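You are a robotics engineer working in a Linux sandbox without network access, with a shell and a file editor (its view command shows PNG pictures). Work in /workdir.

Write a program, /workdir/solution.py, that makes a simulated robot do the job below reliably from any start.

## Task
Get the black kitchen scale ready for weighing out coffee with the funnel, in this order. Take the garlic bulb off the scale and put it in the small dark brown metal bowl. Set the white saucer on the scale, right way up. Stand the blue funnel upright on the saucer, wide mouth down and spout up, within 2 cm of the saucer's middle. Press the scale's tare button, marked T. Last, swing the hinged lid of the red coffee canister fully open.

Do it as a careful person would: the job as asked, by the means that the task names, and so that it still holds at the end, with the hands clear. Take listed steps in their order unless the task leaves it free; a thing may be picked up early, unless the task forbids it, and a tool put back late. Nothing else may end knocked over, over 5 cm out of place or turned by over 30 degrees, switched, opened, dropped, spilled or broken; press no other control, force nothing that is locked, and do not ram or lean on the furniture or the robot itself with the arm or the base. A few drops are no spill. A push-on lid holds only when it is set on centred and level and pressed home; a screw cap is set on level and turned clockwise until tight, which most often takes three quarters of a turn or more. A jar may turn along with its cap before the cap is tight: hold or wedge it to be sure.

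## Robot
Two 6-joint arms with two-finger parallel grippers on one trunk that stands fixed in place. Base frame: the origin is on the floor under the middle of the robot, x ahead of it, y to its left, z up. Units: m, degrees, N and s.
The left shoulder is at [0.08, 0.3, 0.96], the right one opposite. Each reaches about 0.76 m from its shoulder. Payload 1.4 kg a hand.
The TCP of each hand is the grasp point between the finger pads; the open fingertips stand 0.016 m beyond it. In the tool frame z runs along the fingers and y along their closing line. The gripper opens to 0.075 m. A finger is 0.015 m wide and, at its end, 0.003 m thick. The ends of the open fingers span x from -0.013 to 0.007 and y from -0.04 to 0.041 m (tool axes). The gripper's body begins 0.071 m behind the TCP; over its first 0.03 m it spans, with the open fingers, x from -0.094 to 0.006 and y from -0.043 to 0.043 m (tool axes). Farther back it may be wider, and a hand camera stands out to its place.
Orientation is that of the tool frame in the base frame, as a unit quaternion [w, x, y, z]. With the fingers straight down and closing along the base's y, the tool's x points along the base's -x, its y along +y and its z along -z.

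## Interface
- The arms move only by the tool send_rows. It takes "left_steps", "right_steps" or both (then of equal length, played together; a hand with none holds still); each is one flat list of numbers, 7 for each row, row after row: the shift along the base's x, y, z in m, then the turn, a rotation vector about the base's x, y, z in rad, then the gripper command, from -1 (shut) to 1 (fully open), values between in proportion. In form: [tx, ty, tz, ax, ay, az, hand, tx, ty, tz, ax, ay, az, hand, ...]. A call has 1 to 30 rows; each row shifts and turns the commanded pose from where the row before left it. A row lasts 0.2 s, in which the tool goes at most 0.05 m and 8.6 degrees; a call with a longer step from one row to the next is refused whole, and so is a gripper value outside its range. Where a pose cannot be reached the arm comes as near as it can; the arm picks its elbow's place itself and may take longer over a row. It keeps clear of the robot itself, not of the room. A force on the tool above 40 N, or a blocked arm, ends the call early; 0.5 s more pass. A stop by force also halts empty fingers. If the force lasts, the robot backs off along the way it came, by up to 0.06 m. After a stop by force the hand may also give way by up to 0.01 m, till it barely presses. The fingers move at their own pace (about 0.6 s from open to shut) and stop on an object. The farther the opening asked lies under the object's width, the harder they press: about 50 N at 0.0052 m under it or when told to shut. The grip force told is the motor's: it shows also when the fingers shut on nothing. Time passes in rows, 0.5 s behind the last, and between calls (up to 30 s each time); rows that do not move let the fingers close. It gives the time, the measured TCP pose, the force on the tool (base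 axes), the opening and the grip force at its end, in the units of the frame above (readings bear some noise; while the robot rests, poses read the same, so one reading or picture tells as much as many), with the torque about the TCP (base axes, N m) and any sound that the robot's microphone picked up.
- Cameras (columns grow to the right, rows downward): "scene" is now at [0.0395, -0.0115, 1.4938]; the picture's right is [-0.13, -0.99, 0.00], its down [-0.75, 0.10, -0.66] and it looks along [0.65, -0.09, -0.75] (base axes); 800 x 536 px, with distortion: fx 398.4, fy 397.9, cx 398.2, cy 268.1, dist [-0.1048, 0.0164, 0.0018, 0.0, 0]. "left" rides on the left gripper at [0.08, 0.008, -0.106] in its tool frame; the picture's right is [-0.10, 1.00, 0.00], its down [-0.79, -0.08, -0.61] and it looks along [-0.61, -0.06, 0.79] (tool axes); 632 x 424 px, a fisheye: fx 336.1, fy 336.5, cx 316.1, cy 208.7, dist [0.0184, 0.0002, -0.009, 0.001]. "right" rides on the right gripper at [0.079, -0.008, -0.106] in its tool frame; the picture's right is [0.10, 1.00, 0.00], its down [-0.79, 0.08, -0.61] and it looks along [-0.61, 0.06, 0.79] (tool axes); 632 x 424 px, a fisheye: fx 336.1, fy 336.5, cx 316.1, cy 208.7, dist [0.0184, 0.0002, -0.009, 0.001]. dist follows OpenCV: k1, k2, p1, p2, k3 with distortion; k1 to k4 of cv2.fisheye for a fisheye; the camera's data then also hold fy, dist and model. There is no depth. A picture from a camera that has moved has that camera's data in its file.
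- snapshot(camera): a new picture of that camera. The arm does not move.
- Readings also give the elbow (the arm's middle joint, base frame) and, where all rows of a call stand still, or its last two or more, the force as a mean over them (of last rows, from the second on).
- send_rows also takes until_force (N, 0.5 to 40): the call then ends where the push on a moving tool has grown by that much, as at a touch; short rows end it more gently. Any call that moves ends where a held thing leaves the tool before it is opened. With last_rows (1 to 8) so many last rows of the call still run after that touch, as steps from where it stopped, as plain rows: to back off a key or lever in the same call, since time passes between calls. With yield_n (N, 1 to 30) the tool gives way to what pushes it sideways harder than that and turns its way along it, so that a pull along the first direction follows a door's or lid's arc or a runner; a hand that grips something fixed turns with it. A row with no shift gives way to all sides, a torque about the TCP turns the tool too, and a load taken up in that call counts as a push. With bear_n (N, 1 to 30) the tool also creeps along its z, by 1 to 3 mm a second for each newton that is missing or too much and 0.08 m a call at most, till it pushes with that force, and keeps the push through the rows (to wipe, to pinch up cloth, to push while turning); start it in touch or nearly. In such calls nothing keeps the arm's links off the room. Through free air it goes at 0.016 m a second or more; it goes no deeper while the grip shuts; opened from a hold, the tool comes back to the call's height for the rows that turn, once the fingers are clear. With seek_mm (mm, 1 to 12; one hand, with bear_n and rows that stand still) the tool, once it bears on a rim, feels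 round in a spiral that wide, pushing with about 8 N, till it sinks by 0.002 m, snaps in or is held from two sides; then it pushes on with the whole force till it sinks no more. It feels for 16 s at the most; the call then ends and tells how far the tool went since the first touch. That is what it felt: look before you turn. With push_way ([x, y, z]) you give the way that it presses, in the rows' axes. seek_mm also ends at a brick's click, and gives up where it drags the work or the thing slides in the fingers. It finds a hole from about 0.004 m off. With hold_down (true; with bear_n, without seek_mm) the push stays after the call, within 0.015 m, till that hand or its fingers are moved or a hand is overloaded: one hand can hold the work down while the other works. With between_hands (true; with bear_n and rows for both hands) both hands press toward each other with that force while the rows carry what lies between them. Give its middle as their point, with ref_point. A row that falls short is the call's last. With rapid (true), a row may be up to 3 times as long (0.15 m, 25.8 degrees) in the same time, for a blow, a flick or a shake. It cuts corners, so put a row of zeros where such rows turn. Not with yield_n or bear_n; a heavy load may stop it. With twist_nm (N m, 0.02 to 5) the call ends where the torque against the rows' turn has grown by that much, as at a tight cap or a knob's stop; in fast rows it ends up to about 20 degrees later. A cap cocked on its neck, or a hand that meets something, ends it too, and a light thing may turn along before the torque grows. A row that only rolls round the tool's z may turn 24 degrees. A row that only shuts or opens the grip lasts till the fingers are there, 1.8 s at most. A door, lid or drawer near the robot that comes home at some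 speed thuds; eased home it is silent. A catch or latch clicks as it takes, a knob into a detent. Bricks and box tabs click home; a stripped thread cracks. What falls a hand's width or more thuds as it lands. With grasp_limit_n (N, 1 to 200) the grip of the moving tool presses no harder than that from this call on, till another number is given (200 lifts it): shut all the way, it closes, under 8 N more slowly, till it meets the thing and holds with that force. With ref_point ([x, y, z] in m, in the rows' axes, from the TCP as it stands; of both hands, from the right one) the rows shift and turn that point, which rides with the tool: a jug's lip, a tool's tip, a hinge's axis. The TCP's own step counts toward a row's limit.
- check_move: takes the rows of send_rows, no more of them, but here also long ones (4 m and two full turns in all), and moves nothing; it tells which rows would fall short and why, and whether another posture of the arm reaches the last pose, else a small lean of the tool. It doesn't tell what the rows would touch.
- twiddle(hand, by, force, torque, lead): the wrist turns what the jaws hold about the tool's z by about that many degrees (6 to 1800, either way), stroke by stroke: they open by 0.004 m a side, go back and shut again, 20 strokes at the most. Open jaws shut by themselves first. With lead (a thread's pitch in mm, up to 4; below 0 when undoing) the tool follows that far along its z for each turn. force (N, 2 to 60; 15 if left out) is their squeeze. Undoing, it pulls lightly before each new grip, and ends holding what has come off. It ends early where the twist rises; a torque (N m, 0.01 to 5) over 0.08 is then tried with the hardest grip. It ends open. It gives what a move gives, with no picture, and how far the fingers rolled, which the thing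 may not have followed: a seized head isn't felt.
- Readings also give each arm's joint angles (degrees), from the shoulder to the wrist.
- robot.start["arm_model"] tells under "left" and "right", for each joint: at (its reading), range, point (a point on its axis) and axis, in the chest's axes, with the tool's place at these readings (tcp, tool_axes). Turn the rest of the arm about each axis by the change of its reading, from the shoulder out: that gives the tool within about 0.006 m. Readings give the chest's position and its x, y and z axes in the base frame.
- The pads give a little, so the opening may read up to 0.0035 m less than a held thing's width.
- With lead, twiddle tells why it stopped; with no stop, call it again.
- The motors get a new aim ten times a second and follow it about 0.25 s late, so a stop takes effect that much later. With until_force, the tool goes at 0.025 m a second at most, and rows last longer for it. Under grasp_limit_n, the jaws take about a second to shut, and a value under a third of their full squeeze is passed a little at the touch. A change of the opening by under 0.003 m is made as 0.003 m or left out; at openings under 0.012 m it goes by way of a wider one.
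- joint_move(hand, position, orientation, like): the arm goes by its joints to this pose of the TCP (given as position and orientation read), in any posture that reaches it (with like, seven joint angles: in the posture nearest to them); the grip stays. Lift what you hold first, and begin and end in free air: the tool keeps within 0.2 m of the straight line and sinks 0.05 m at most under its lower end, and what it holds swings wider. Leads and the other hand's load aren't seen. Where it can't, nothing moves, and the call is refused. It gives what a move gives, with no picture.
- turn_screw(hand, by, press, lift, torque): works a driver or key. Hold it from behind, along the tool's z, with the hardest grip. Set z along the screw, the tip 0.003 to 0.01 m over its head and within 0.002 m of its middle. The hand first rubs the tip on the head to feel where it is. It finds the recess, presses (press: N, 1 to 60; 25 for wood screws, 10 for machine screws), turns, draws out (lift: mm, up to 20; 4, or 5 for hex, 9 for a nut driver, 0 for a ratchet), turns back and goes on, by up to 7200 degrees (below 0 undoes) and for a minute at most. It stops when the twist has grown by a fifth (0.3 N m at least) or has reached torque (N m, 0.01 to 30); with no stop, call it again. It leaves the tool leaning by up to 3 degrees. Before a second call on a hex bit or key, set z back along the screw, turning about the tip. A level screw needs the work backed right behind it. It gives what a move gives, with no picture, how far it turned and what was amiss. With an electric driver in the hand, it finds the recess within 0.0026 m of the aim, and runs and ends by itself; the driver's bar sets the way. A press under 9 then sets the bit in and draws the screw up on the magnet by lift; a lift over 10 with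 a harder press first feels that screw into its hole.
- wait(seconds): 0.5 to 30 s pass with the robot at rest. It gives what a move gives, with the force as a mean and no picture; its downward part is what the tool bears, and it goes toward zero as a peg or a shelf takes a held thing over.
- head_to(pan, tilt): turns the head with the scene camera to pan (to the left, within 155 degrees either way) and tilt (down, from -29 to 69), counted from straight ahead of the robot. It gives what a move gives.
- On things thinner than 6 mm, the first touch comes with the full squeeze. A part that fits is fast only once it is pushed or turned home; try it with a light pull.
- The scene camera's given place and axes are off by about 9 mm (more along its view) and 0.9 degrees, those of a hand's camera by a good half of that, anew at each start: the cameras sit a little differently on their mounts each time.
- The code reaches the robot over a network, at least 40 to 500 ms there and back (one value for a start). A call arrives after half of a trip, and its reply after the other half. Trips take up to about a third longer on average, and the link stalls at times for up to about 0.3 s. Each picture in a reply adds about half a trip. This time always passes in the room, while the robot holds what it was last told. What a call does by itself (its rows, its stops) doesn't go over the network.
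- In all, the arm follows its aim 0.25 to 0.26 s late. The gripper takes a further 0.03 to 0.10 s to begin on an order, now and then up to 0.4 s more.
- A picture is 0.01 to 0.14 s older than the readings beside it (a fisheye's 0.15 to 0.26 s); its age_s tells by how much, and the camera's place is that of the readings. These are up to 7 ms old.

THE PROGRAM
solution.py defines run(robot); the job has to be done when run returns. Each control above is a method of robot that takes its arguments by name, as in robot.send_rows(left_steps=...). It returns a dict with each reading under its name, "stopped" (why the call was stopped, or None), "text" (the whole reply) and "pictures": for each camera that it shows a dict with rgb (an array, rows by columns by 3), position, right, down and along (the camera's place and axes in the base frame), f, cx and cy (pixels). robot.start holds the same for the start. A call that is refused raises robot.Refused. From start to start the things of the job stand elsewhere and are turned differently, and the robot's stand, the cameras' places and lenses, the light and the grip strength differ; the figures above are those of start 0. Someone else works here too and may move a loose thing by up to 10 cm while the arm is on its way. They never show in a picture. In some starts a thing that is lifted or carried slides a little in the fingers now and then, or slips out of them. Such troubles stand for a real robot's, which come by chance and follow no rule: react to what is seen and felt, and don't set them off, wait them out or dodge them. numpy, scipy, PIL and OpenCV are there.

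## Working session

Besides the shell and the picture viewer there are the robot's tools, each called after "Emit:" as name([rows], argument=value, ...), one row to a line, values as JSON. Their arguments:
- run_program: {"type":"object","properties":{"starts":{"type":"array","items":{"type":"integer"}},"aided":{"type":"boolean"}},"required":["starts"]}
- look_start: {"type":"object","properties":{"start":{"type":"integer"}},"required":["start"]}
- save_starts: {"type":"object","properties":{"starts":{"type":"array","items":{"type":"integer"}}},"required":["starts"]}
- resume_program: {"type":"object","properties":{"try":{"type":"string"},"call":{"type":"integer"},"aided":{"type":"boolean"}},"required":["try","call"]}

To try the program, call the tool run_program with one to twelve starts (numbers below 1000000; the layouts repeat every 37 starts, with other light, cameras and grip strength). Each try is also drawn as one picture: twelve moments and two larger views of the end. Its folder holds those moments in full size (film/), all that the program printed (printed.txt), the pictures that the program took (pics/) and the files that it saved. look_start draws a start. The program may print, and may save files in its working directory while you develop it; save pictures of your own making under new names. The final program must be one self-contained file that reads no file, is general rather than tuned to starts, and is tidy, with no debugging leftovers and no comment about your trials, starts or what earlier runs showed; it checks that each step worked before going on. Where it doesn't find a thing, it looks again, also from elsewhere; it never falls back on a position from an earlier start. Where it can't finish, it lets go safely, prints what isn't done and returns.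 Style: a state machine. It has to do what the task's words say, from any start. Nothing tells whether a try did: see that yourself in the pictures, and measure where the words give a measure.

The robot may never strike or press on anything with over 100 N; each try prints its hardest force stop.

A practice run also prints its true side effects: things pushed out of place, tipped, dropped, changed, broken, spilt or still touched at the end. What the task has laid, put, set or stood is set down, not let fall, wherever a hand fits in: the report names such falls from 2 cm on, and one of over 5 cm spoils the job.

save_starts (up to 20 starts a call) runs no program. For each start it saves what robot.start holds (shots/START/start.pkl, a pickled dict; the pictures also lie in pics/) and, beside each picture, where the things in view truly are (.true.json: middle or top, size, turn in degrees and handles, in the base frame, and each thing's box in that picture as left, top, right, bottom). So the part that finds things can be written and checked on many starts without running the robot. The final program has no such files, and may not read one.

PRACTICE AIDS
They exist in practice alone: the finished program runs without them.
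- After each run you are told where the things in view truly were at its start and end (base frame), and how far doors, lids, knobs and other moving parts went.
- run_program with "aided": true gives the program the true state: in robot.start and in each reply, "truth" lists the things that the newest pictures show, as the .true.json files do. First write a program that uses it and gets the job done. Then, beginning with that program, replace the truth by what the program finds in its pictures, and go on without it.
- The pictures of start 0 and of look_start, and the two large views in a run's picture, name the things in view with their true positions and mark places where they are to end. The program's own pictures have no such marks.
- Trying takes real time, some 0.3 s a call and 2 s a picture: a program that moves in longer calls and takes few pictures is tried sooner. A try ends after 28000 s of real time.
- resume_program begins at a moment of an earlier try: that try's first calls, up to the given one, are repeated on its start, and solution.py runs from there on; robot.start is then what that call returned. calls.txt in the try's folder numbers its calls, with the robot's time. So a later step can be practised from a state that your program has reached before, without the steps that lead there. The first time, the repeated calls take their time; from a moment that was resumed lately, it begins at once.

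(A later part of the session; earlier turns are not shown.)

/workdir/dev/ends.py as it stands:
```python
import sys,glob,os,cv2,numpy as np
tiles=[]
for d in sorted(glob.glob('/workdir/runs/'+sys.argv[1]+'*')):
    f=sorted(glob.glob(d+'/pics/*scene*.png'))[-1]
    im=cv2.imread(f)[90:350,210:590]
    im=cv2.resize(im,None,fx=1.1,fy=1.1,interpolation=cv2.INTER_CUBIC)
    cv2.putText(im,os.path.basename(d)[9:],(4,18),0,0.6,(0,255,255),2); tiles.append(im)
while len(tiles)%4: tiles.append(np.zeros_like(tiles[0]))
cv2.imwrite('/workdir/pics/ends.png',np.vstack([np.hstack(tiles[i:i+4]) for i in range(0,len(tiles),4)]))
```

View /workdir/pics/ends.png

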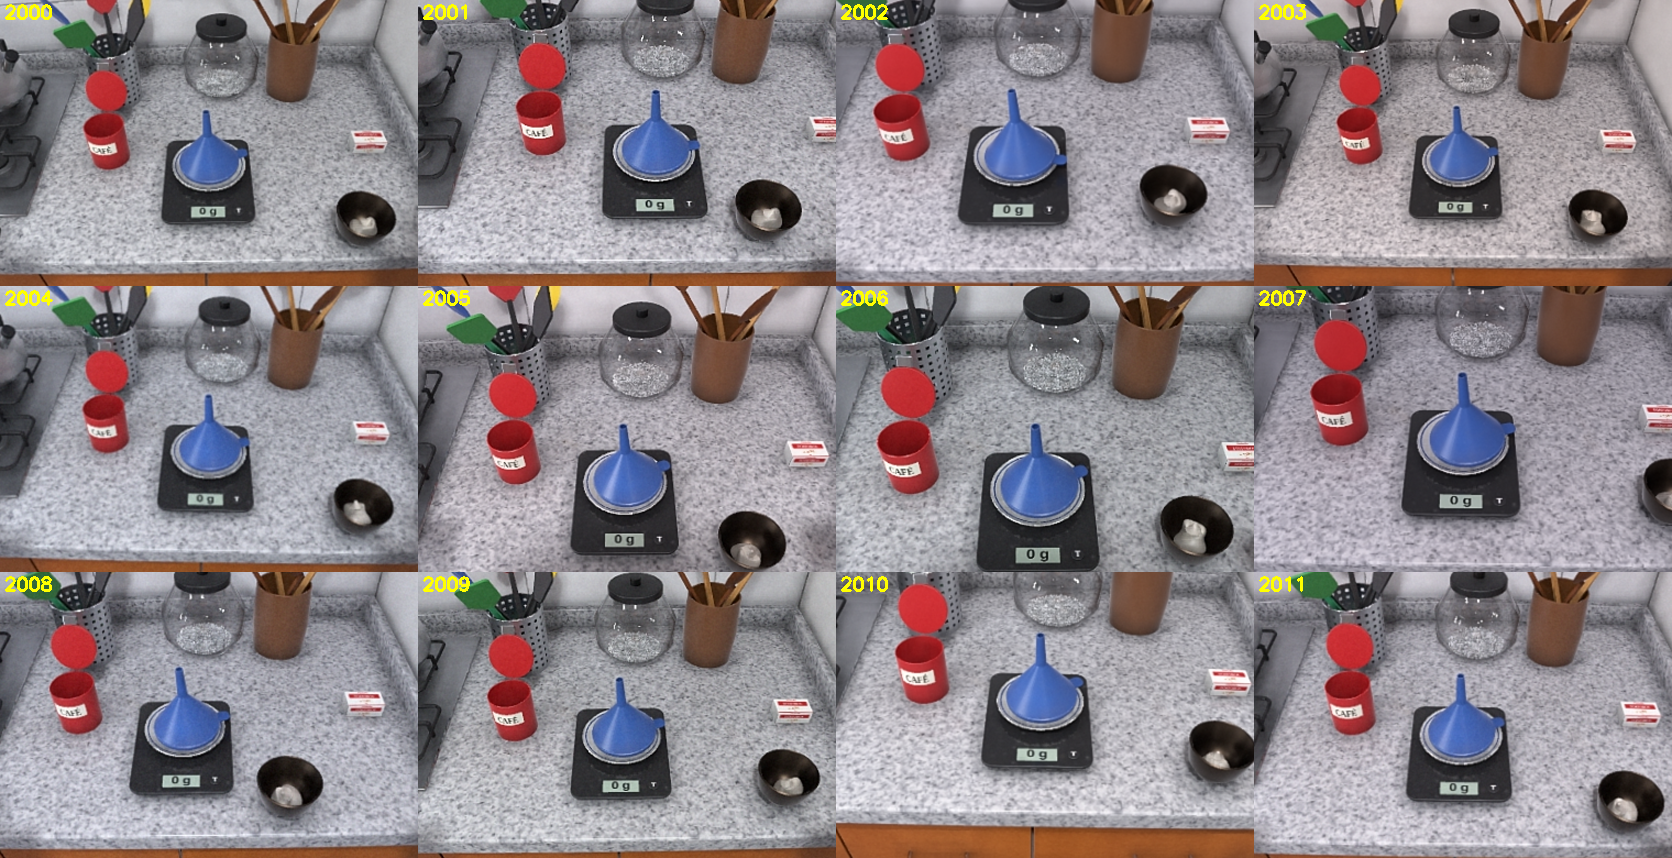

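Emit:
run_program(starts=[2012,2013,2014,2015,2016,2017,2018,2019,2020,2021,2022,2023])

```text
start 2012: the program ran to its end; ended at 455 s after 350 calls; force stops 0; side effects: none; picture: runs/041_start2012/film.png
truly, at the start (base frame, m): garlic middle [0.587, -0.009, 0.936], turned 164.0 degrees; copper bowl middle [0.508, -0.176, 0.93], turned 108.0 degrees; saucer middle [0.501, 0.32, 0.911], turned 92.0 degrees; kitchen scale pan top [0.598, 0.05, 0.918], turned -90.0 degrees; funnel middle [0.647, -0.151, 0.962], turned -90.0 degrees; kitchen scale tare button middle [0.494, -0.005, 0.919], slid to -0.0 (shut 0.0, open 0.002); coffee canister lid middle [0.658, 0.25, 0.989], turned to -0.0 degrees (shut 0.0, open 105.0); silicone pot grip middle [0.35, -0.492, 1.051], turned -90.0 degrees; coffee canister middle [0.66, 0.25, 0.942], turned -90.0 degrees; kitchen scale middle [0.58, 0.05, 0.909], turned -90.0 degrees; matches box middle [0.68, -0.29, 0.915], turned -90.0 degrees; printed tea towel middle [0.35, -0.682, 0.968], its own corners [[0.34, -0.624, 0.824], [0.345, -0.733, 0.823], [0.353, -0.736, 0.862], [0.359, -0.625, 0.859]], 6% lying open; front right gas knob middle [0.56, 0.6, 0.919], turned to 0.0 degrees (shut 0.0, open 180.0); utensil unit top drawer middle [0.644, -0.165, 0.719], slid to 0.0 (shut 0.0, open 0.43); oven door middle [0.408, -0.697, 0.888], turned to -0.0 degrees (shut 0.0, open 88.0); back right gas knob middle [0.56, 0.663, 0.919], turned to 0.0 degrees (shut 0.0, open 180.0)
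truly, at the end (base frame, m): garlic middle [0.506, -0.174, 0.924], turned 153.0 degrees; copper bowl middle [0.508, -0.176, 0.93], turned 108.0 degrees; saucer middle [0.599, 0.045, 0.929], turned 66.0 degrees; kitchen scale pan top [0.598, 0.05, 0.918], turned -90.0 degrees; funnel middle [0.601, 0.036, 1.001], turned -79.0 degrees; kitchen scale tare button middle [0.494, -0.005, 0.919], slid to -0.0 (shut 0.0, open 0.002); coffee canister lid middle [0.714, 0.247, 1.03], turned to 105.0 degrees (shut 0.0, open 105.0); silicone pot grip middle [0.35, -0.492, 1.051], turned -90.0 degrees; silicone pot grip middle [0.35, -0.575, 1.051], turned -90.0 degrees; oven function knob middle [0.391, -0.527, 1.18], turned to 0.0 degrees (shut 0.0, open 120.0); printed tea towel middle [0.35, -0.682, 0.968], its own corners [[0.34, -0.624, 0.824], [0.345, -0.733, 0.823], [0.353, -0.736, 0.862], [0.359, -0.625, 0.859]], 6% lying open; strainer middle [0.6, -0.373, 1.291], turned -90.0 degrees; coffee canister middle [0.659, 0.25, 0.942], turned -93.0 degrees; kitchen scale middle [0.58, 0.05, 0.909], turned -90.0 degrees
truly, parts that move: kitchen scale tare button slides from 0 (shut) to 2 (open) mm: -0 at the start, -0 to 2 on the way, -0 at the end; coffee canister lid turns from 0 (shut) to 105 (open) degrees: -0 at the start, -0 to 105 on the way, 105 at the end; front right gas knob turns from 0 (shut) to 180 (open) degrees: 0 at the start, 0 to 0 on the way, 0 at the end; utensil unit top drawer slides from 0 (shut) to 430 (open) mm: 0 at the start, 0 to 0 on the way, 0 at the end; oven door turns from 0 (shut) to 88 (open) degrees: -0 at the start, -0 to -0 on the way, -0 at the end; back right gas knob turns from 0 (shut) to 180 (open) degrees: 0 at the start, 0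 to 0 on the way, 0 at the end; oven function knob turns from 0 (shut) to 120 (open) degrees: 0 at the start, 0 to 0 on the way, 0 at the end; utensil unit second drawer slides from 0 (shut) to 430 (open) mm: 0 at the start, 0 to 0 on the way, 0 at the end
Setback: the funnel is not where it was.
The scale is ready and the canister is open.

start 2013: the program ran to its end; ended at 415 s after 340 calls; force stops 0; side effects: none; picture: runs/041_start2013/film.png
truly, at the start (base frame, m): garlic middle [0.614, -0.095, 0.936], turned -117.0 degrees; copper bowl middle [0.442, -0.278, 0.93], turned 122.0 degrees; saucer middle [0.434, 0.214, 0.911], turned 163.0 degrees; kitchen scale pan top [0.548, -0.05, 0.918], turned -90.0 degrees; funnel middle [0.625, -0.241, 0.962], turned -90.0 degrees; kitchen scale tare button middle [0.444, -0.105, 0.919], slid to -0.0 (shut 0.0, open 0.002); coffee canister lid middle [0.608, 0.15, 0.989], turned to -0.0 degrees (shut 0.0, open 105.0); front right gas knob middle [0.51, 0.5, 0.919], turned to 0.0 degrees (shut 0.0, open 180.0); matches box middle [0.63, -0.39, 0.915], turned -90.0 degrees; back right gas knob middle [0.51, 0.563, 0.919], turned to 0.0 degrees (shut 0.0, open 180.0); coffee canister middle [0.61, 0.15, 0.942], turned -90.0 degrees; utensil unit top drawer middle [0.594, -0.265, 0.719], slid to 0.0 (shut 0.0, open 0.43); back middle gas knob middle [0.51, 0.625, 0.919], turned to 0.0 degrees (shut 0.0, open 180.0); kitchen scale middle [0.53, -0.05, 0.909], turned -90.0 degrees; oven door middle [0.358, -0.797, 0.888], turned to -0.0 degrees (shut 0.0, open 88.0); back left gas knob middle [0.51, 0.688, 0.919], turned to 0.0 degrees (shut 0.0, open 180.0)
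truly, at the end (base frame, m): garlic middle [0.441, -0.283, 0.924], turned -132.0 degrees; copper bowl middle [0.442, -0.278, 0.93], turned 122.0 degrees; saucer middle [0.551, -0.051, 0.929], turned 143.0 degrees; funnel middle [0.553, -0.059, 1.001], turned -74.0 degrees; kitchen scale tare button middle [0.444, -0.105, 0.919], slid to -0.0 (shut 0.0, open 0.002); coffee canister lid middle [0.664, 0.145, 1.03], turned to 105.0 degrees (shut 0.0, open 105.0); silicone pot grip middle [0.3, -0.592, 1.051], turned -90.0 degrees; front right gas knob middle [0.51, 0.5, 0.919], turned to 0.0 degrees (shut 0.0, open 180.0); oven function knob middle [0.341, -0.628, 1.18], turned to 0.0 degrees (shut 0.0, open 120.0); silicone pot grip middle [0.3, -0.676, 1.051], turned -90.0 degrees; back right gas knob middle [0.51, 0.563, 0.919], turned to 0.0 degrees (shut 0.0, open 180.0); kitchen scale middle [0.53, -0.05, 0.909], turned -90.0 degrees; strainer middle [0.55, -0.473, 1.291], turned -90.0 degrees; coffee canister middle [0.609, 0.148, 0.942], turned -94.0 degrees; matches box middle [0.63, -0.39, 0.915], turned -90.0 degrees
truly, parts that move: kitchen scale tare button slides from 0 (shut) to 2 (open) mm: -0 at the start, -0 to 2 on the way, -0 at the end; coffee canister lid turns from 0 (shut) to 105 (open) degrees: -0 at the start, -0 to 105 on the way, 105 at the end; front right gas knob turns from 0 (shut) to 180 (open) degrees: 0 at the start, 0 to 0 on the way, 0 at the end; back right gas knob turns from 0 (shut) to 180 (open) degrees: 0 at the start, 0 to 0 on the way, 0 at the end; utensil unit top drawer slides from 0 (shut) to 430 (open) mm: 0 at the start, 0 to 0 on the way, 0 at the end; back middle gas knob turns from 0 (shut) to 180 (open) degrees: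 0 at the start, 0 to 0 on the way, 0 at the end; oven door turns from 0 (shut) to 88 (open) degrees: -0 at the start, -0 to -0 on the way, -0 at the end; back left gas knob turns from 0 (shut) to 180 (open) degrees: 0 at the start, 0 to 0 on the way, 0 at the end
The scale is ready and the canister is open.

start 2014: the program ran to its end; ended at 458 s after 332 calls; force stops 0; side effects: none; picture: runs/041_start2014/film.png
truly, at the start (base frame, m): garlic middle [0.541, -0.011, 0.936], turned 178.0 degrees; copper bowl middle [0.442, -0.318, 0.93], turned -106.0 degrees; saucer middle [0.436, 0.222, 0.911], turned 22.0 degrees; kitchen scale pan top [0.548, 0.0, 0.918], turned -90.0 degrees; funnel middle [0.532, -0.172, 0.962], turned -90.0 degrees; kitchen scale tare button middle [0.444, -0.055, 0.919], slid to -0.0 (shut 0.0, open 0.002); coffee canister lid middle [0.608, 0.2, 0.989], turned to -0.0 degrees (shut 0.0, open 105.0); coffee canister middle [0.61, 0.2, 0.942], turned -90.0 degrees; front right gas knob middle [0.51, 0.55, 0.919], turned to 0.0 degrees (shut 0.0, open 180.0); kitchen scale middle [0.53, 0.0, 0.909], turned -90.0 degrees; utensil unit top drawer middle [0.594, -0.215, 0.719], slid to 0.0 (shut 0.0, open 0.43); matches box middle [0.63, -0.34, 0.915], turned -90.0 degrees; silicone pot grip middle [0.3, -0.542, 1.051], turned -90.0 degrees; back right gas knob middle [0.51, 0.613, 0.919], turned to 0.0 degrees (shut 0.0, open 180.0); silicone pot grip middle [0.3, -0.626, 1.051], turned -90.0 degrees; back middle gas knob middle [0.51, 0.675, 0.919], turned to 0.0 degrees (shut 0.0, open 180.0)
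truly, at the end (base frame, m): garlic middle [0.435, -0.318, 0.924], turned 143.0 degrees; copper bowl middle [0.442, -0.318, 0.93], turned -106.0 degrees; saucer middle [0.55, -0.002, 0.929], turned 5.0 degrees; funnel middle [0.552, -0.012, 1.001], turned -74.0 degrees; kitchen scale tare button middle [0.444, -0.055, 0.919], slid to -0.0 (shut 0.0, open 0.002); coffee canister lid middle [0.667, 0.2, 1.03], turned to 105.0 degrees (shut 0.0, open 105.0); silicone pot grip middle [0.3, -0.542, 1.051], turned -90.0 degrees; oven function knob middle [0.341, -0.577, 1.18], turned to 0.0 degrees (shut 0.0, open 120.0); silicone pot grip middle [0.3, -0.626, 1.051], turned -90.0 degrees; front right gas knob middle [0.51, 0.55, 0.919], turned to 0.0 degrees (shut 0.0, open 180.0); strainer middle [0.55, -0.423, 1.291], turned -90.0 degrees; coffee canister middle [0.613, 0.203, 0.942], turned -93.0 degrees; matches box middle [0.63, -0.34, 0.915], turned -90.0 degrees; back right gas knob middle [0.51, 0.613, 0.919], turned to 0.0 degrees (shut 0.0, open 180.0); kitchen scale middle [0.53, 0.0, 0.909], turned -90.0 degrees; printed tea towel middle [0.3, -0.732, 0.968], its own corners [[0.29, -0.674, 0.824], [0.295, -0.783, 0.823], [0.303, -0.786, 0.862], [0.309, -0.675, 0.859]], 6% lying open
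truly, parts that move: kitchen scale tare button slides from 0 (shut) to 2 (open) mm: -0 at the start, -0 to 2 on the way, -0 at the end; coffee canister lid turns from 0 (shut) to 105 (open) degrees: -0 at the start, -0 to 105 on the way, 105 at the end; front right gas knob turns from 0 (shut) to 180 (open) degrees: 0 at the start, 0 to 0 on the way, 0 at the end; utensil unit top drawer slides from 0 (shut) to 430 (open) mm: 0 at the start, 0 to 0 on the way, 0 at the end; back right gas knob turns from 0 (shut) to 180 (open) degrees: 0 at the start, 0 to 0 on the way, 0 at the end; back middle gas knob turns from 0 (shut) to 180 (open) degrees: 0 at the start, 0 to 0 on the way, 0 at the end; oven function knob turns from 0 (shut) to 120 (open) degrees: 0 at the start, 0 to 0 on the way, 0 at the end; kettle whistle turns from 0 (shut) to 70 (open) degrees: -0 at the start, -0 to -0 on the way, -0 at the end
The scale is ready and the canister is open.

start 2015: the program ran to its end; ended at 427 s after 340 calls; force stops 0; side effects: none; picture: runs/041_start2015/film.png
truly, at the start (base frame, m): garlic middle [0.525, -0.064, 0.936], turned -28.0 degrees; copper bowl middle [0.461, -0.299, 0.93], turned -96.0 degrees; saucer middle [0.475, 0.138, 0.911], turned -15.0 degrees; kitchen scale pan top [0.598, -0.05, 0.918], turned -90.0 degrees; funnel middle [0.618, -0.243, 0.962], turned -90.0 degrees; kitchen scale tare button middle [0.494, -0.105, 0.919], slid to -0.0 (shut 0.0, open 0.002); coffee canister lid middle [0.658, 0.15, 0.989], turned to -0.0 degrees (shut 0.0, open 105.0); front right gas knob middle [0.56, 0.5, 0.919], turned to 0.0 degrees (shut 0.0, open 180.0); silicone pot grip middle [0.35, -0.592, 1.051], turned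 -90.0 degrees; back right gas knob middle [0.56, 0.563, 0.919], turned to 0.0 degrees (shut 0.0, open 180.0); kitchen scale middle [0.58, -0.05, 0.909], turned -90.0 degrees; utensil unit top drawer middle [0.644, -0.265, 0.719], slid to 0.0 (shut 0.0, open 0.43); matches box middle [0.68, -0.39, 0.915], turned -90.0 degrees; coffee canister middle [0.66, 0.15, 0.942], turned -90.0 degrees; back middle gas knob middle [0.56, 0.625, 0.919], turned to 0.0 degrees (shut 0.0, open 180.0); silicone pot grip middle [0.35, -0.676, 1.051], turned -90.0 degrees
truly, at the end (base frame, m): garlic middle [0.467, -0.305, 0.924], turned -53.0 degrees; copper bowl middle [0.461, -0.299, 0.93], turned -96.0 degrees; saucer middle [0.598, -0.05, 0.929], turned -24.0 degrees; funnel middle [0.601, -0.059, 1.001], turned -73.0 degrees; kitchen scale tare button middle [0.494, -0.105, 0.919], slid to -0.0 (shut 0.0, open 0.002); coffee canister lid middle [0.718, 0.143, 1.03], turned to 105.0 degrees (shut 0.0, open 105.0); silicone pot grip middle [0.35, -0.592, 1.051], turned -90.0 degrees; oven function knob middle [0.391, -0.628, 1.18], turned to 0.0 degrees (shut 0.0, open 120.0); silicone pot grip middle [0.35, -0.676, 1.051], turned -90.0 degrees; front right gas knob middle [0.56, 0.5, 0.919], turned to 0.0 degrees (shut 0.0, open 180.0); back right gas knob middle [0.56, 0.563, 0.919], turned to 0.0 degrees (shut 0.0, open 180.0)
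truly, parts that move: kitchen scale tare button slides from 0 (shut) to 2 (open) mm: -0 at the start, -0 to 2 on the way, -0 at the end; coffee canister lid turns from 0 (shut) to 105 (open) degrees: -0 at the start, -0 to 105 on the way, 105 at the end; front right gas knob turns from 0 (shut) to 180 (open) degrees: 0 at the start, 0 to 0 on the way, 0 at the end; back right gas knob turns from 0 (shut) to 180 (open) degrees: 0 at the start, 0 to 0 on the way, 0 at the end; utensil unit top drawer slides from 0 (shut) to 430 (open) mm: 0 at the start, 0 to 0 on the way, 0 at the end; back middle gas knob turns from 0 (shut) to 180 (open) degrees: 0 at the start, 0 to 0 on the way, 0 at the end; oven function knob turns from 0 (shut) to 120 (open) degrees: 0 at the start, 0 to 0 on the way, 0 at the end; kettle whistle turns from 0 (shut) to 70 (open) degrees: -0 at the start, -0 to -0 on the way, -0 at the end
The scale is ready and the canister is open.

start 2016: the program ran to its end; ended at 506 s after 370 calls; force stops 0; side effects: none; picture: runs/041_start2016/film.png
truly, at the start (base frame, m): garlic middle [0.58, 0.047, 0.936], turned 136.0 degrees; copper bowl middle [0.459, -0.261, 0.93], turned -97.0 degrees; saucer middle [0.512, 0.198, 0.911], turned 79.0 degrees; kitchen scale pan top [0.598, 0.0, 0.918], turned -90.0 degrees; funnel middle [0.65, -0.197, 0.962], turned -90.0 degrees; kitchen scale tare button middle [0.494, -0.055, 0.919], slid to -0.0 (shut 0.0, open 0.002); coffee canister lid middle [0.658, 0.2, 0.989], turned to -0.0 degrees (shut 0.0, open 105.0); silicone pot grip middle [0.35, -0.542, 1.051], turned -90.0 degrees; front right gas knob middle [0.56, 0.55, 0.919], turned to 0.0 degrees (shut 0.0, open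 180.0); coffee canister middle [0.66, 0.2, 0.942], turned -90.0 degrees; matches box middle [0.68, -0.34, 0.915], turned -90.0 degrees; utensil unit top drawer middle [0.644, -0.215, 0.719], slid to 0.0 (shut 0.0, open 0.43); back right gas knob middle [0.56, 0.613, 0.919], turned to 0.0 degrees (shut 0.0, open 180.0); kitchen scale middle [0.58, 0.0, 0.909], turned -90.0 degrees
truly, at the end (base frame, m): garlic middle [0.456, -0.26, 0.923], turned 83.0 degrees; copper bowl middle [0.459, -0.261, 0.93], turned -97.0 degrees; saucer middle [0.597, -0.001, 0.929], turned 65.0 degrees; kitchen scale pan top [0.598, 0.0, 0.918], turned -90.0 degrees; funnel middle [0.601, -0.01, 1.001], turned -72.0 degrees; kitchen scale tare button middle [0.494, -0.055, 0.919], slid to -0.0 (shut 0.0, open 0.002); coffee canister lid middle [0.713, 0.195, 1.03], turned to 105.0 degrees (shut 0.0, open 105.0); silicone pot grip middle [0.35, -0.542, 1.051], turned -90.0 degrees; silicone pot grip middle [0.35, -0.626, 1.051], turned -90.0 degrees; oven function knob middle [0.391, -0.577, 1.18], turned to 0.0 degrees (shut 0.0, open 120.0); front right gas knob middle [0.56, 0.55, 0.919], turned to 0.0 degrees (shut 0.0, open 180.0)
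truly, parts that move: kitchen scale tare button slides from 0 (shut) to 2 (open) mm: -0 at the start, -0 to 2 on the way, -0 at the end; coffee canister lid turns from 0 (shut) to 105 (open) degrees: -0 at the start, -0 to 105 on the way, 105 at the end; front right gas knob turns from 0 (shut) to 180 (open) degrees: 0 at the start, 0 to 0 on the way, 0 at the end; utensil unit top drawer slides from 0 (shut) to 430 (open) mm: 0 at the start, 0 to 0 on the way, 0 at the end; back right gas knob turns from 0 (shut) to 180 (open) degrees: 0 at the start, 0 to 0 on the way, 0 at the end; oven function knob turns from 0 (shut) to 120 (open) degrees: 0 at the start, 0 to 0 on the way, 0 at the end; utensil unit second drawer slides from 0 (shut) to 430 (open) mm: 0 at the start, 0 to 0 on the way, 0 at the end; kettle whistle turns from 0 (shut) to 70 (open) degrees: -0 at the start, -0 to -0 on the way, -0 at the end
Setback: the garlic has slipped out.
Setback: the funnel is not where it was.
The scale is ready and the canister is open.

start 2017: the program ran to its end; ended at 605 s after 395 calls; force stops 0; side effects: none; picture: runs/041_start2017/film.png
truly, at the start (base frame, m): garlic middle [0.668, 0.102, 0.936], turned -90.0 degrees; copper bowl middle [0.518, -0.175, 0.93], turned 140.0 degrees; saucer middle [0.547, 0.33, 0.911], turned -84.0 degrees; kitchen scale pan top [0.648, 0.05, 0.918], turned -90.0 degrees; funnel middle [0.662, -0.175, 0.962], turned -90.0 degrees; kitchen scale tare button middle [0.544, -0.005, 0.919], slid to -0.0 (shut 0.0, open 0.002); coffee canister lid middle [0.708, 0.25, 0.989], turned to -0.0 degrees (shut 0.0, open 105.0); coffee canister middle [0.71, 0.25, 0.942], turned -90.0 degrees; matches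 box middle [0.73, -0.29, 0.915], turned -90.0 degrees; kitchen scale middle [0.63, 0.05, 0.909], turned -90.0 degrees; utensil unit top drawer middle [0.694, -0.165, 0.719], slid to 0.0 (shut 0.0, open 0.43); front right gas knob middle [0.61, 0.6, 0.919], turned to 0.0 degrees (shut 0.0, open 180.0); printed tea towel middle [0.4, -0.682, 0.968], its own corners [[0.39, -0.624, 0.824], [0.395, -0.733, 0.823], [0.403, -0.736, 0.862], [0.409, -0.625, 0.859]], 6% lying open; oven door middle [0.458, -0.697, 0.888], turned to -0.0 degrees (shut 0.0, open 88.0); back right gas knob middle [0.61, 0.663, 0.919], turned to 0.0 degrees (shut 0.0, open 180.0)
truly, at the end (base frame, m): garlic middle [0.563, -0.256, 0.924], turned -154.0 degrees; copper bowl middle [0.568, -0.252, 0.93], turned 145.0 degrees; saucer middle [0.649, 0.046, 0.929], turned -108.0 degrees; kitchen scale pan top [0.648, 0.05, 0.918], turned -90.0 degrees; funnel middle [0.652, 0.037, 1.001], turned -73.0 degrees; kitchen scale tare button middle [0.544, -0.005, 0.919], slid to -0.0 (shut 0.0, open 0.002); coffee canister lid middle [0.764, 0.242, 1.03], turned to 105.0 degrees (shut 0.0, open 105.0); silicone pot grip middle [0.4, -0.492, 1.051], turned -90.0 degrees; silicone pot grip middle [0.4, -0.575, 1.051], turned -90.0 degrees; oven function knob middle [0.441, -0.527, 1.18], turned to 0.0 degrees (shut 0.0, open 120.0); printed tea towel middle [0.4, -0.682, 0.968], its own corners [[0.39, -0.624, 0.824], [0.395, -0.733, 0.823], [0.403, -0.736, 0.862], [0.409, -0.625, 0.859]], 6% lying open
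truly, parts that move: kitchen scale tare button slides from 0 (shut) to 2 (open) mm: -0 at the start, -0 to 1.2 on the way, -0 at the end; coffee canister lid turns from 0 (shut) to 105 (open) degrees: -0 at the start, -0 to 105 on the way, 105 at the end; utensil unit top drawer slides from 0 (shut) to 430 (open) mm: 0 at the start, 0 to 0 on the way, 0 at the end; front right gas knob turns from 0 (shut) to 180 (open) degrees: 0 at the start, 0 to 0 on the way, 0 at the end; oven door turns from 0 (shut) to 88 (open) degrees: -0 at the start, -0 to -0 on the way, -0 at the end; back right gas knob turns from 0 (shut) to 180 (open) degrees: 0 at the start, 0 to 0 on the way, 0 at the end; oven function knob turns from 0 (shut) to 120 (open) degrees: 0 at the start, 0 to 0 on the way, 0 at the end; back middle gas knob turns from 0 (shut) to 180 (open) degrees: 0 at the start, 0 to 0 on the way, 0 at the end
Setback: the bowl is not where it was.
Setback: the right arm was stopped: stopped in row 15 (right hand): the held thing left the tool; the commanded pose is now the measured one.
The scale is ready and the canister is open.

start 2018: the program ran to its end; ended at 527 s after 331 calls; force stops 0; side effects: none; picture: runs/041_start2018/film.png
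truly, at the start (base frame, m): garlic middle [0.482, -0.054, 0.936], turned 179.0 degrees; copper bowl middle [0.418, -0.235, 0.93], turned -94.0 degrees; saucer middle [0.429, 0.161, 0.911], turned 57.0 degrees; kitchen scale pan top [0.548, -0.05, 0.918], turned -90.0 degrees; funnel middle [0.596, -0.246, 0.962], turned -90.0 degrees; kitchen scale tare button middle [0.444, -0.105, 0.919], slid to -0.0 (shut 0.0, open 0.002); coffee canister lid middle [0.608, 0.15, 0.989], turned to -0.0 degrees (shut 0.0, open 105.0); front right gas knob middle [0.51, 0.5, 0.919], turned to 0.0 degrees (shut 0.0, open 180.0); back right gas knob middle [0.51, 0.563, 0.919], turned to 0.0 degrees (shut 0.0, open 180.0); matches box middle [0.63, -0.39, 0.915], turned -90.0 degrees; coffee canister middle [0.61, 0.15, 0.942], turned -90.0 degrees; utensil unit top drawer middle [0.594, -0.265, 0.719], slid to 0.0 (shut 0.0, open 0.43); back middle gas knob middle [0.51, 0.625, 0.919], turned to 0.0 degrees (shut 0.0, open 180.0); kitchen scale middle [0.53, -0.05, 0.909], turned -90.0 degrees; oven door middle [0.358, -0.797, 0.888], turned to -0.0 degrees (shut 0.0, open 88.0); back left gas knob middle [0.51, 0.688, 0.919], turned to 0.0 degrees (shut 0.0, open 180.0)
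truly, at the end (base frame, m): garlic middle [0.414, -0.238, 0.924], turned 157.0 degrees; copper bowl middle [0.419, -0.236, 0.93], turned -95.0 degrees; saucer middle [0.549, -0.052, 0.929], turned 44.0 degrees; funnel middle [0.552, -0.062, 1.0], turned -72.0 degrees; kitchen scale tare button middle [0.444, -0.105, 0.919], slid to -0.0 (shut 0.0, open 0.002); coffee canister lid middle [0.664, 0.145, 1.03], turned to 105.0 degrees (shut 0.0, open 105.0); silicone pot grip middle [0.3, -0.592, 1.051], turned -90.0 degrees; oven function knob middle [0.341, -0.628, 1.18], turned to 0.0 degrees (shut 0.0, open 120.0); front right gas knob middle [0.51, 0.5, 0.919], turned to 0.0 degrees (shut 0.0, open 180.0); silicone pot grip middle [0.3, -0.676, 1.051], turned -90.0 degrees; back right gas knob middle [0.51, 0.563, 0.919], turned to 0.0 degrees (shut 0.0, open 180.0); strainer middle [0.55, -0.473, 1.291], turned -90.0 degrees; coffee canister middle [0.609, 0.149, 0.942], turned -94.0 degrees; kitchen scale middle [0.53, -0.05, 0.909], turned -90.0 degrees; matches box middle [0.63, -0.39, 0.915], turned -90.0 degrees
truly, parts that move: kitchen scale tare button slides from 0 (shut) to 2 (open) mm: -0 at the start, -0 to 2 on the way, -0 at the end; coffee canister lid turns from 0 (shut) to 105 (open) degrees: -0 at the start, -0 to 105 on the way, 105 at the end; front right gas knob turns from 0 (shut) to 180 (open) degrees: 0 at the start, 0 to 0 on the way, 0 at the end; back right gas knob turns from 0 (shut) to 180 (open) degrees: 0 at the start, 0 to 0 on the way, 0 at the end; utensil unit top drawer slides from 0 (shut) to 430 (open) mm: 0 at the start, 0 to 0 on the way, 0 at the end; back middle gas knob turns from 0 (shut) to 180 (open) degrees: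 0 at the start, 0 to 0 on the way, 0 at the end; oven door turns from 0 (shut) to 88 (open) degrees: -0 at the start, -0 to -0 on the way, -0 at the end; back left gas knob turns from 0 (shut) to 180 (open) degrees: 0 at the start, 0 to 0 on the way, 0 at the end
Setback: the saucer is not where it was.
The scale is ready and the canister is open.

start 2019: the program ran to its end; ended at 514 s after 322 calls; force stops 0; side effects: none; picture: runs/041_start2019/film.png
truly, at the start (base frame, m): garlic middle [0.657, -0.012, 0.936], turned -10.0 degrees; copper bowl middle [0.458, -0.317, 0.93], turned -55.0 degrees; saucer middle [0.513, 0.182, 0.911], turned 65.0 degrees; kitchen scale pan top [0.598, -0.05, 0.918], turned -90.0 degrees; funnel middle [0.66, -0.226, 0.962], turned -90.0 degrees; kitchen scale tare button middle [0.494, -0.105, 0.919], slid to -0.0 (shut 0.0, open 0.002); coffee canister lid middle [0.658, 0.15, 0.989], turned to -0.0 degrees (shut 0.0, open 105.0); front right gas knob middle [0.56, 0.5, 0.919], turned to 0.0 degrees (shut 0.0, open 180.0); silicone pot grip middle [0.35, -0.592, 1.051], turned -90.0 degrees; back right gas knob middle [0.56, 0.563, 0.919], turned to 0.0 degrees (shut 0.0, open 180.0); kitchen scale middle [0.58, -0.05, 0.909], turned -90.0 degrees; utensil unit top drawer middle [0.644, -0.265, 0.719], slid to 0.0 (shut 0.0, open 0.43); matches box middle [0.68, -0.39, 0.915], turned -90.0 degrees; coffee canister middle [0.66, 0.15, 0.942], turned -90.0 degrees; back middle gas knob middle [0.56, 0.625, 0.919], turned to 0.0 degrees (shut 0.0, open 180.0); silicone pot grip middle [0.35, -0.676, 1.051], turned -90.0 degrees
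truly, at the end (base frame, m): garlic middle [0.46, -0.316, 0.923], turned -51.0 degrees; copper bowl middle [0.458, -0.317, 0.93], turned -55.0 degrees; saucer middle [0.599, -0.054, 0.929], turned 50.0 degrees; funnel middle [0.601, -0.064, 1.001], turned -74.0 degrees; kitchen scale tare button middle [0.494, -0.105, 0.919], slid to -0.0 (shut 0.0, open 0.002); coffee canister lid middle [0.715, 0.143, 1.03], turned to 105.0 degrees (shut 0.0, open 105.0); silicone pot grip middle [0.35, -0.592, 1.051], turned -90.0 degrees; oven function knob middle [0.391, -0.628, 1.18], turned to 0.0 degrees (shut 0.0, open 120.0); silicone pot grip middle [0.35, -0.676, 1.051], turned -90.0 degrees; front right gas knob middle [0.56, 0.5, 0.919], turned to 0.0 degrees (shut 0.0, open 180.0); back right gas knob middle [0.56, 0.563, 0.919], turned to 0.0 degrees (shut 0.0, open 180.0); kitchen scale middle [0.58, -0.05, 0.909], turned -90.0 degrees
truly, parts that move: kitchen scale tare button slides from 0 (shut) to 2 (open) mm: -0 at the start, -0 to 2 on the way, -0 at the end; coffee canister lid turns from 0 (shut) to 105 (open) degrees: -0 at the start, -0 to 105 on the way, 105 at the end; front right gas knob turns from 0 (shut) to 180 (open) degrees: 0 at the start, 0 to 0 on the way, 0 at the end; back right gas knob turns from 0 (shut) to 180 (open) degrees: 0 at the start, 0 to 0 on the way, 0 at the end; utensil unit top drawer slides from 0 (shut) to 430 (open) mm: 0 at the start, 0 to 0 on the way, 0 at the end; back middle gas knob turns from 0 (shut) to 180 (open) degrees: 0 at the start, 0 to 0 on the way, 0 at the end; oven function knob turns from 0 (shut) to 120 (open) degrees: 0 at the start, 0 to 0 on the way, 0 at the end; kettle whistle turns from 0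 (shut) to 70 (open) degrees: -0 at the start, -0 to -0 on the way, -0 at the end
The scale is ready and the canister is open.

start 2020: the program ran to its end; ended at 491 s after 329 calls; force stops 0; side effects: none; picture: runs/041_start2020/film.png
truly, at the start (base frame, m): garlic middle [0.547, 0.085, 0.936], turned 26.0 degrees; copper bowl middle [0.453, -0.234, 0.93], turned -51.0 degrees; saucer middle [0.514, 0.377, 0.911], turned 17.0 degrees; kitchen scale pan top [0.598, 0.1, 0.918], turned -90.0 degrees; funnel middle [0.672, -0.11, 0.962], turned -90.0 degrees; kitchen scale tare button middle [0.494, 0.045, 0.919], slid to -0.0 (shut 0.0, open 0.002); coffee canister lid middle [0.658, 0.3, 0.989], turned to -0.0 degrees (shut 0.0, open 105.0); silicone pot grip middle [0.35, -0.442, 1.051], turned -90.0 degrees; kitchen scale middle [0.58, 0.1, 0.909], turned -90.0 degrees; coffee canister middle [0.66, 0.3, 0.942], turned -90.0 degrees; matches box middle [0.68, -0.24, 0.915], turned -90.0 degrees; printed tea towel middle [0.35, -0.632, 0.968], its own corners [[0.34, -0.574, 0.824], [0.345, -0.683, 0.823], [0.353, -0.686, 0.862], [0.359, -0.575, 0.859]], 6% lying open; utensil unit top drawer middle [0.644, -0.115, 0.719], slid to 0.0 (shut 0.0, open 0.43); oven door middle [0.408, -0.647, 0.888], turned to -0.0 degrees (shut 0.0, open 88.0); front right gas knob middle [0.56, 0.65, 0.919], turned to 0.0 degrees (shut 0.0, open 180.0)
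truly, at the end (base frame, m): garlic middle [0.456, -0.232, 0.924], turned -9.0 degrees; copper bowl middle [0.453, -0.234, 0.93], turned -51.0 degrees; saucer middle [0.598, 0.095, 0.929], turned -10.0 degrees; funnel middle [0.602, 0.084, 1.0], turned -70.0 degrees; kitchen scale tare button middle [0.494, 0.045, 0.919], slid to -0.0 (shut 0.0, open 0.002); coffee canister lid middle [0.719, 0.297, 1.03], turned to 105.0 degrees (shut 0.0, open 105.0); silicone pot grip middle [0.35, -0.442, 1.051], turned -90.0 degrees; silicone pot grip middle [0.35, -0.525, 1.051], turned -90.0 degrees; oven function knob middle [0.391, -0.477, 1.18], turned to 0.0 degrees (shut 0.0, open 120.0); printed tea towel middle [0.35, -0.632, 0.968], its own corners [[0.34, -0.574, 0.824], [0.345, -0.683, 0.823], [0.353, -0.686, 0.862], [0.359, -0.575, 0.859]], 6% lying open; kitchen scale middle [0.58, 0.1, 0.909], turned -90.0 degrees; oven door middle [0.408, -0.647, 0.888], turned to -0.0 degrees (shut 0.0, open 88.0); strainer middle [0.6, -0.323, 1.291], turned -90.0 degrees; coffee canister middle [0.665, 0.298, 0.942], turned -91.0 degrees
truly, parts that move: kitchen scale tare button slides from 0 (shut) to 2 (open) mm: -0 at the start, -0 to 2 on the way, -0 at the end; coffee canister lid turns from 0 (shut) to 105 (open) degrees: -0 at the start, -0 to 105 on the way, 105 at the end; utensil unit top drawer slides from 0 (shut) to 430 (open) mm: 0 at the start, 0 to 0 on the way, 0 at the end; oven door turns from 0 (shut) to 88 (open) degrees: -0 at the start, -0 to -0 on the way, -0 at the end; front right gas knob turns from 0 (shut) to 180 (open) degrees: 0 at the start, 0 to 0 on the way, 0 at the end; oven function knob turns from 0 (shut) to 120 (open) degrees: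 0 at the start, 0 to 0 on the way, 0 at the end; back right gas knob turns from 0 (shut) to 180 (open) degrees: 0 at the start, 0 to 0 on the way, 0 at the end; back middle gas knob turns from 0 (shut) to 180 (open) degrees: 0 at the start, 0 to 0 on the way, 0 at the end
The scale is ready and the canister is open.

start 2021: the program ran to its end; ended at 416 s after 328 calls; force stops 0; side effects: none; picture: runs/041_start2021/film.png
truly, at the start (base frame, m): garlic middle [0.599, 0.045, 0.936], turned -42.0 degrees; copper bowl middle [0.522, -0.261, 0.93], turned 61.0 degrees; saucer middle [0.52, 0.255, 0.911], turned 60.0 degrees; kitchen scale pan top [0.648, 0.05, 0.918], turned -90.0 degrees; funnel middle [0.675, -0.171, 0.962], turned -90.0 degrees; kitchen scale tare button middle [0.544, -0.005, 0.919], slid to -0.0 (shut 0.0, open 0.002); coffee canister lid middle [0.708, 0.25, 0.989], turned to -0.0 degrees (shut 0.0, open 105.0); silicone pot grip middle [0.4, -0.492, 1.051], turned -90.0 degrees; silicone pot grip middle [0.4, -0.575, 1.051], turned -90.0 degrees; oven function knob middle [0.441, -0.527, 1.18], turned to 0.0 degrees (shut 0.0, open 120.0); printed tea towel middle [0.4, -0.682, 0.968], its own corners [[0.39, -0.624, 0.824], [0.395, -0.733, 0.823], [0.403, -0.736, 0.862], [0.409, -0.625, 0.859]], 6% lying open; kitchen scale middle [0.63, 0.05, 0.909], turned -90.0 degrees; coffee canister middle [0.71, 0.25, 0.942], turned -90.0 degrees; matches box middle [0.73, -0.29, 0.915], turned -90.0 degrees; oven door middle [0.458, -0.697, 0.888], turned to -0.0 degrees (shut 0.0, open 88.0); front right gas knob middle [0.61, 0.6, 0.919], turned to 0.0 degrees (shut 0.0, open 180.0)
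truly, at the end (base frame, m): garlic middle [0.526, -0.263, 0.924], turned -80.0 degrees; copper bowl middle [0.522, -0.261, 0.93], turned 61.0 degrees; saucer middle [0.647, 0.045, 0.929], turned 43.0 degrees; kitchen scale pan top [0.648, 0.05, 0.918], turned -90.0 degrees; funnel middle [0.653, 0.036, 1.001], turned -63.0 degrees; kitchen scale tare button middle [0.544, -0.005, 0.919], slid to -0.0 (shut 0.0, open 0.002); coffee canister lid middle [0.766, 0.247, 1.03], turned to 105.0 degrees (shut 0.0, open 105.0); silicone pot grip middle [0.4, -0.492, 1.051], turned -90.0 degrees; silicone pot grip middle [0.4, -0.575, 1.051], turned -90.0 degrees; oven function knob middle [0.441, -0.527, 1.18], turned to 0.0 degrees (shut 0.0, open 120.0); printed tea towel middle [0.4, -0.682, 0.968], its own corners [[0.39, -0.624, 0.824], [0.395, -0.733, 0.823], [0.403, -0.736, 0.862], [0.409, -0.625, 0.859]], 6% lying open
truly, parts that move: kitchen scale tare button slides from 0 (shut) to 2 (open) mm: -0 at the start, -0 to 2 on the way, -0 at the end; coffee canister lid turns from 0 (shut) to 105 (open) degrees: -0 at the start, -0 to 105 on the way, 105 at the end; oven function knob turns from 0 (shut) to 120 (open) degrees: 0 at the start, 0 to 0 on the way, 0 at the end; oven door turns from 0 (shut) to 88 (open) degrees: -0 at the start, -0 to -0 on the way, -0 at the end; front right gas knob turns from 0 (shut) to 180 (open) degrees: 0 at the start, 0 to 0 on the way, 0 at the end; utensil unit top drawer slides from 0 (shut) to 430 (open) mm: 0 at the start, 0 to 0 on the way, 0 at the end; back right gas knob turns from 0 (shut) to 180 (open) degrees: 0 at the start, 0 to 0 on the way, 0 at the end; kettle whistle turns from 0 (shut) to 70 (open) degrees: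 -0 at the start, -0 to -0 on the way, -0 at the end
The scale is ready and the canister is open.

start 2022: the program ran to its end; ended at 556 s after 351 calls; force stops 0; side effects: none; picture: runs/041_start2022/film.png
truly, at the start (base frame, m): garlic middle [0.627, -0.001, 0.936], turned -128.0 degrees; copper bowl middle [0.479, -0.214, 0.93], turned 80.0 degrees; saucer middle [0.487, 0.289, 0.911], turned 141.0 degrees; kitchen scale pan top [0.598, 0.05, 0.918], turned -90.0 degrees; funnel middle [0.673, -0.142, 0.962], turned -90.0 degrees; kitchen scale tare button middle [0.494, -0.005, 0.919], slid to -0.0 (shut 0.0, open 0.002); coffee canister lid middle [0.658, 0.25, 0.989], turned to -0.0 degrees (shut 0.0, open 105.0); silicone pot grip middle [0.35, -0.492, 1.051], turned -90.0 degrees; silicone pot grip middle [0.35, -0.575, 1.051], turned -90.0 degrees; coffee canister middle [0.66, 0.25, 0.942], turned -90.0 degrees; kitchen scale middle [0.58, 0.05, 0.909], turned -90.0 degrees; matches box middle [0.68, -0.29, 0.915], turned -90.0 degrees; oven function knob middle [0.391, -0.527, 1.18], turned to 0.0 degrees (shut 0.0, open 120.0); printed tea towel middle [0.35, -0.682, 0.968], its own corners [[0.34, -0.624, 0.824], [0.345, -0.733, 0.823], [0.353, -0.736, 0.862], [0.359, -0.625, 0.859]], 6% lying open; front right gas knob middle [0.56, 0.6, 0.919], turned to 0.0 degrees (shut 0.0, open 180.0); utensil unit top drawer middle [0.644, -0.165, 0.719], slid to 0.0 (shut 0.0, open 0.43)
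truly, at the end (base frame, m): garlic middle [0.476, -0.216, 0.923], turned -150.0 degrees; copper bowl middle [0.479, -0.214, 0.93], turned 80.0 degrees; saucer middle [0.598, 0.046, 0.929], turned 119.0 degrees; kitchen scale pan top [0.598, 0.05, 0.918], turned -90.0 degrees; funnel middle [0.601, 0.037, 1.001], turned -73.0 degrees; kitchen scale tare button middle [0.494, -0.005, 0.919], slid to -0.0 (shut 0.0, open 0.002); coffee canister lid middle [0.717, 0.247, 1.03], turned to 105.0 degrees (shut 0.0, open 105.0); silicone pot grip middle [0.35, -0.492, 1.051], turned -90.0 degrees; silicone pot grip middle [0.35, -0.575, 1.051], turned -90.0 degrees; oven function knob middle [0.391, -0.527, 1.18], turned to 0.0 degrees (shut 0.0, open 120.0); printed tea towel middle [0.35, -0.682, 0.968], its own corners [[0.34, -0.624, 0.824], [0.345, -0.733, 0.823], [0.353, -0.736, 0.862], [0.359, -0.625, 0.859]], 6% lying open; strainer middle [0.6, -0.373, 1.291], turned -90.0 degrees; coffee canister middle [0.662, 0.248, 0.942], turned -91.0 degrees; kitchen scale middle [0.58, 0.05, 0.909], turned -90.0 degrees
truly, parts that move: kitchen scale tare button slides from 0 (shut) to 2 (open) mm: -0 at the start, -0 to 2 on the way, -0 at the end; coffee canister lid turns from 0 (shut) to 105 (open) degrees: -0 at the start, -0 to 105 on the way, 105 at the end; oven function knob turns from 0 (shut) to 120 (open) degrees: 0 at the start, 0 to 0 on the way, 0 at the end; front right gas knob turns from 0 (shut) to 180 (open) degrees: 0 at the start, 0 to 0 on the way, 0 at the end; utensil unit top drawer slides from 0 (shut) to 430 (open) mm: 0 at the start, 0 to 0 on the way, 0 at the end; oven door turns from 0 (shut) to 88 (open) degrees: -0 at the start, -0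 to -0 on the way, -0 at the end; back right gas knob turns from 0 (shut) to 180 (open) degrees: 0 at the start, 0 to 0 on the way, 0 at the end; kettle whistle turns from 0 (shut) to 70 (open) degrees: -0 at the start, -0 to -0 on the way, -0 at the end
Setback: the right arm was stopped: stopped in row 3 (right hand): the held thing left the tool; the commanded pose is now the measured one.
The scale is ready and the canister is open.

start 2023: the program ran to its end; ended at 519 s after 333 calls; force stops 0; side effects: none; picture: runs/041_start2023/film.png
truly, at the start (base frame, m): garlic middle [0.536, -0.003, 0.936], turned 115.0 degrees; copper bowl middle [0.451, -0.288, 0.93], turned 104.0 degrees; saucer middle [0.475, 0.199, 0.911], turned -87.0 degrees; kitchen scale pan top [0.598, -0.05, 0.918], turned -90.0 degrees; funnel middle [0.65, -0.229, 0.962], turned -90.0 degrees; kitchen scale tare button middle [0.494, -0.105, 0.919], slid to -0.0 (shut 0.0, open 0.002); coffee canister lid middle [0.658, 0.15, 0.989], turned to -0.0 degrees (shut 0.0, open 105.0); front right gas knob middle [0.56, 0.5, 0.919], turned to 0.0 degrees (shut 0.0, open 180.0); kitchen scale middle [0.58, -0.05, 0.909], turned -90.0 degrees; back right gas knob middle [0.56, 0.563, 0.919], turned to 0.0 degrees (shut 0.0, open 180.0); utensil unit top drawer middle [0.644, -0.265, 0.719], slid to 0.0 (shut 0.0, open 0.43); coffee canister middle [0.66, 0.15, 0.942], turned -90.0 degrees; silicone pot grip middle [0.35, -0.592, 1.051], turned -90.0 degrees; matches box middle [0.68, -0.39, 0.915], turned -90.0 degrees; back middle gas knob middle [0.56, 0.625, 0.919], turned to 0.0 degrees (shut 0.0, open 180.0)
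truly, at the end (base frame, m): garlic middle [0.448, -0.285, 0.924], turned 82.0 degrees; copper bowl middle [0.451, -0.288, 0.93], turned 104.0 degrees; saucer middle [0.598, -0.051, 0.929], turned -106.0 degrees; funnel middle [0.602, -0.061, 1.0], turned -74.0 degrees; kitchen scale tare button middle [0.494, -0.105, 0.919], slid to -0.0 (shut 0.0, open 0.002); coffee canister lid middle [0.714, 0.143, 1.03], turned to 105.0 degrees (shut 0.0, open 105.0); silicone pot grip middle [0.35, -0.592, 1.051], turned -90.0 degrees; oven function knob middle [0.391, -0.628, 1.18], turned to 0.0 degrees (shut 0.0, open 120.0); silicone pot grip middle [0.35, -0.676, 1.051], turned -90.0 degrees; front right gas knob middle [0.56, 0.5, 0.919], turned to 0.0 degrees (shut 0.0, open 180.0); back right gas knob middle [0.56, 0.563, 0.919], turned to 0.0 degrees (shut 0.0, open 180.0)
truly, parts that move: kitchen scale tare button slides from 0 (shut) to 2 (open) mm: -0 at the start, -0 to 2 on the way, -0 at the end; coffee canister lid turns from 0 (shut) to 105 (open) degrees: -0 at the start, -0 to 105 on the way, 105 at the end; front right gas knob turns from 0 (shut) to 180 (open) degrees: 0 at the start, 0 to 0 on the way, 0 at the end; back right gas knob turns from 0 (shut) to 180 (open) degrees: 0 at the start, 0 to 0 on the way, 0 at the end; utensil unit top drawer slides from 0 (shut) to 430 (open) mm: 0 at the start, 0 to 0 on the way, 0 at the end; back middle gas knob turns from 0 (shut) to 180 (open) degrees: 0 at the start, 0 to 0 on the way, 0 at the end; oven function knob turns from 0 (shut) to 120 (open) degrees: 0 at the start, 0 to 0 on the way, 0 at the end; utensil unit second drawer slides from 0 (shut) to 430 (open) mm: 0 at the start, 0 to 0 on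 the way, 0 at the end
The scale is ready and the canister is open.
```

```bash
cd /workdir; python3 dev/ends.py 041; awk '{print $1,$2,$4}' runs/041_start2017/calls.txt | sed -n 195,250p | tr '\n' ';'
```

```text
195 303.1 send_rows;196 304.4 send_rows;197 305.7 wait;198 306.0 snapshot;199 307.6 send_rows;200 309.2 send_rows;201 310.6 send_rows;202 312.0 send_rows;203 313.4 send_rows;204 316.0 send_rows;205 320.3 send_rows;206 321.9 send_rows;207 323.3 head_to;208 324.6 wait;209 324.9 snapshot;210 325.7 snapshot;211 330.1 send_rows;212 331.4 wait;213 331.7 snapshot;214 333.7 send_rows;215 335.0 wait;216 335.3 snapshot;217 337.6 send_rows;218 338.8 send_rows;219 340.1 send_rows;220 341.3 send_rows;221 342.7 send_rows;222 343.9 send_rows;223 345.1 send_rows;224 346.3 send_rows;225 347.6 wait;226 347.9 snapshot;227 349.5 send_rows;228 350.8 send_rows;229 353.6 send_rows;230 355.3 send_rows;231 356.5 send_rows;232 357.8 wait;233 358.1 snapshot;234 362.9 send_rows;235 364.2 wait;236 364.5 snapshot;237 366.8 send_rows;238 368.1 wait;239 368.4 snapshot;240 370.2 send_rows;241 373.2 send_rows;242 374.5 wait;243 374.8 snapshot;244 377.4 send_rows;245 378.8 wait;246 379.1 snapshot;247 382.6 send_rows;248 383.9 head_to;249 385.2 wait;250 385.5 snapshot;
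```

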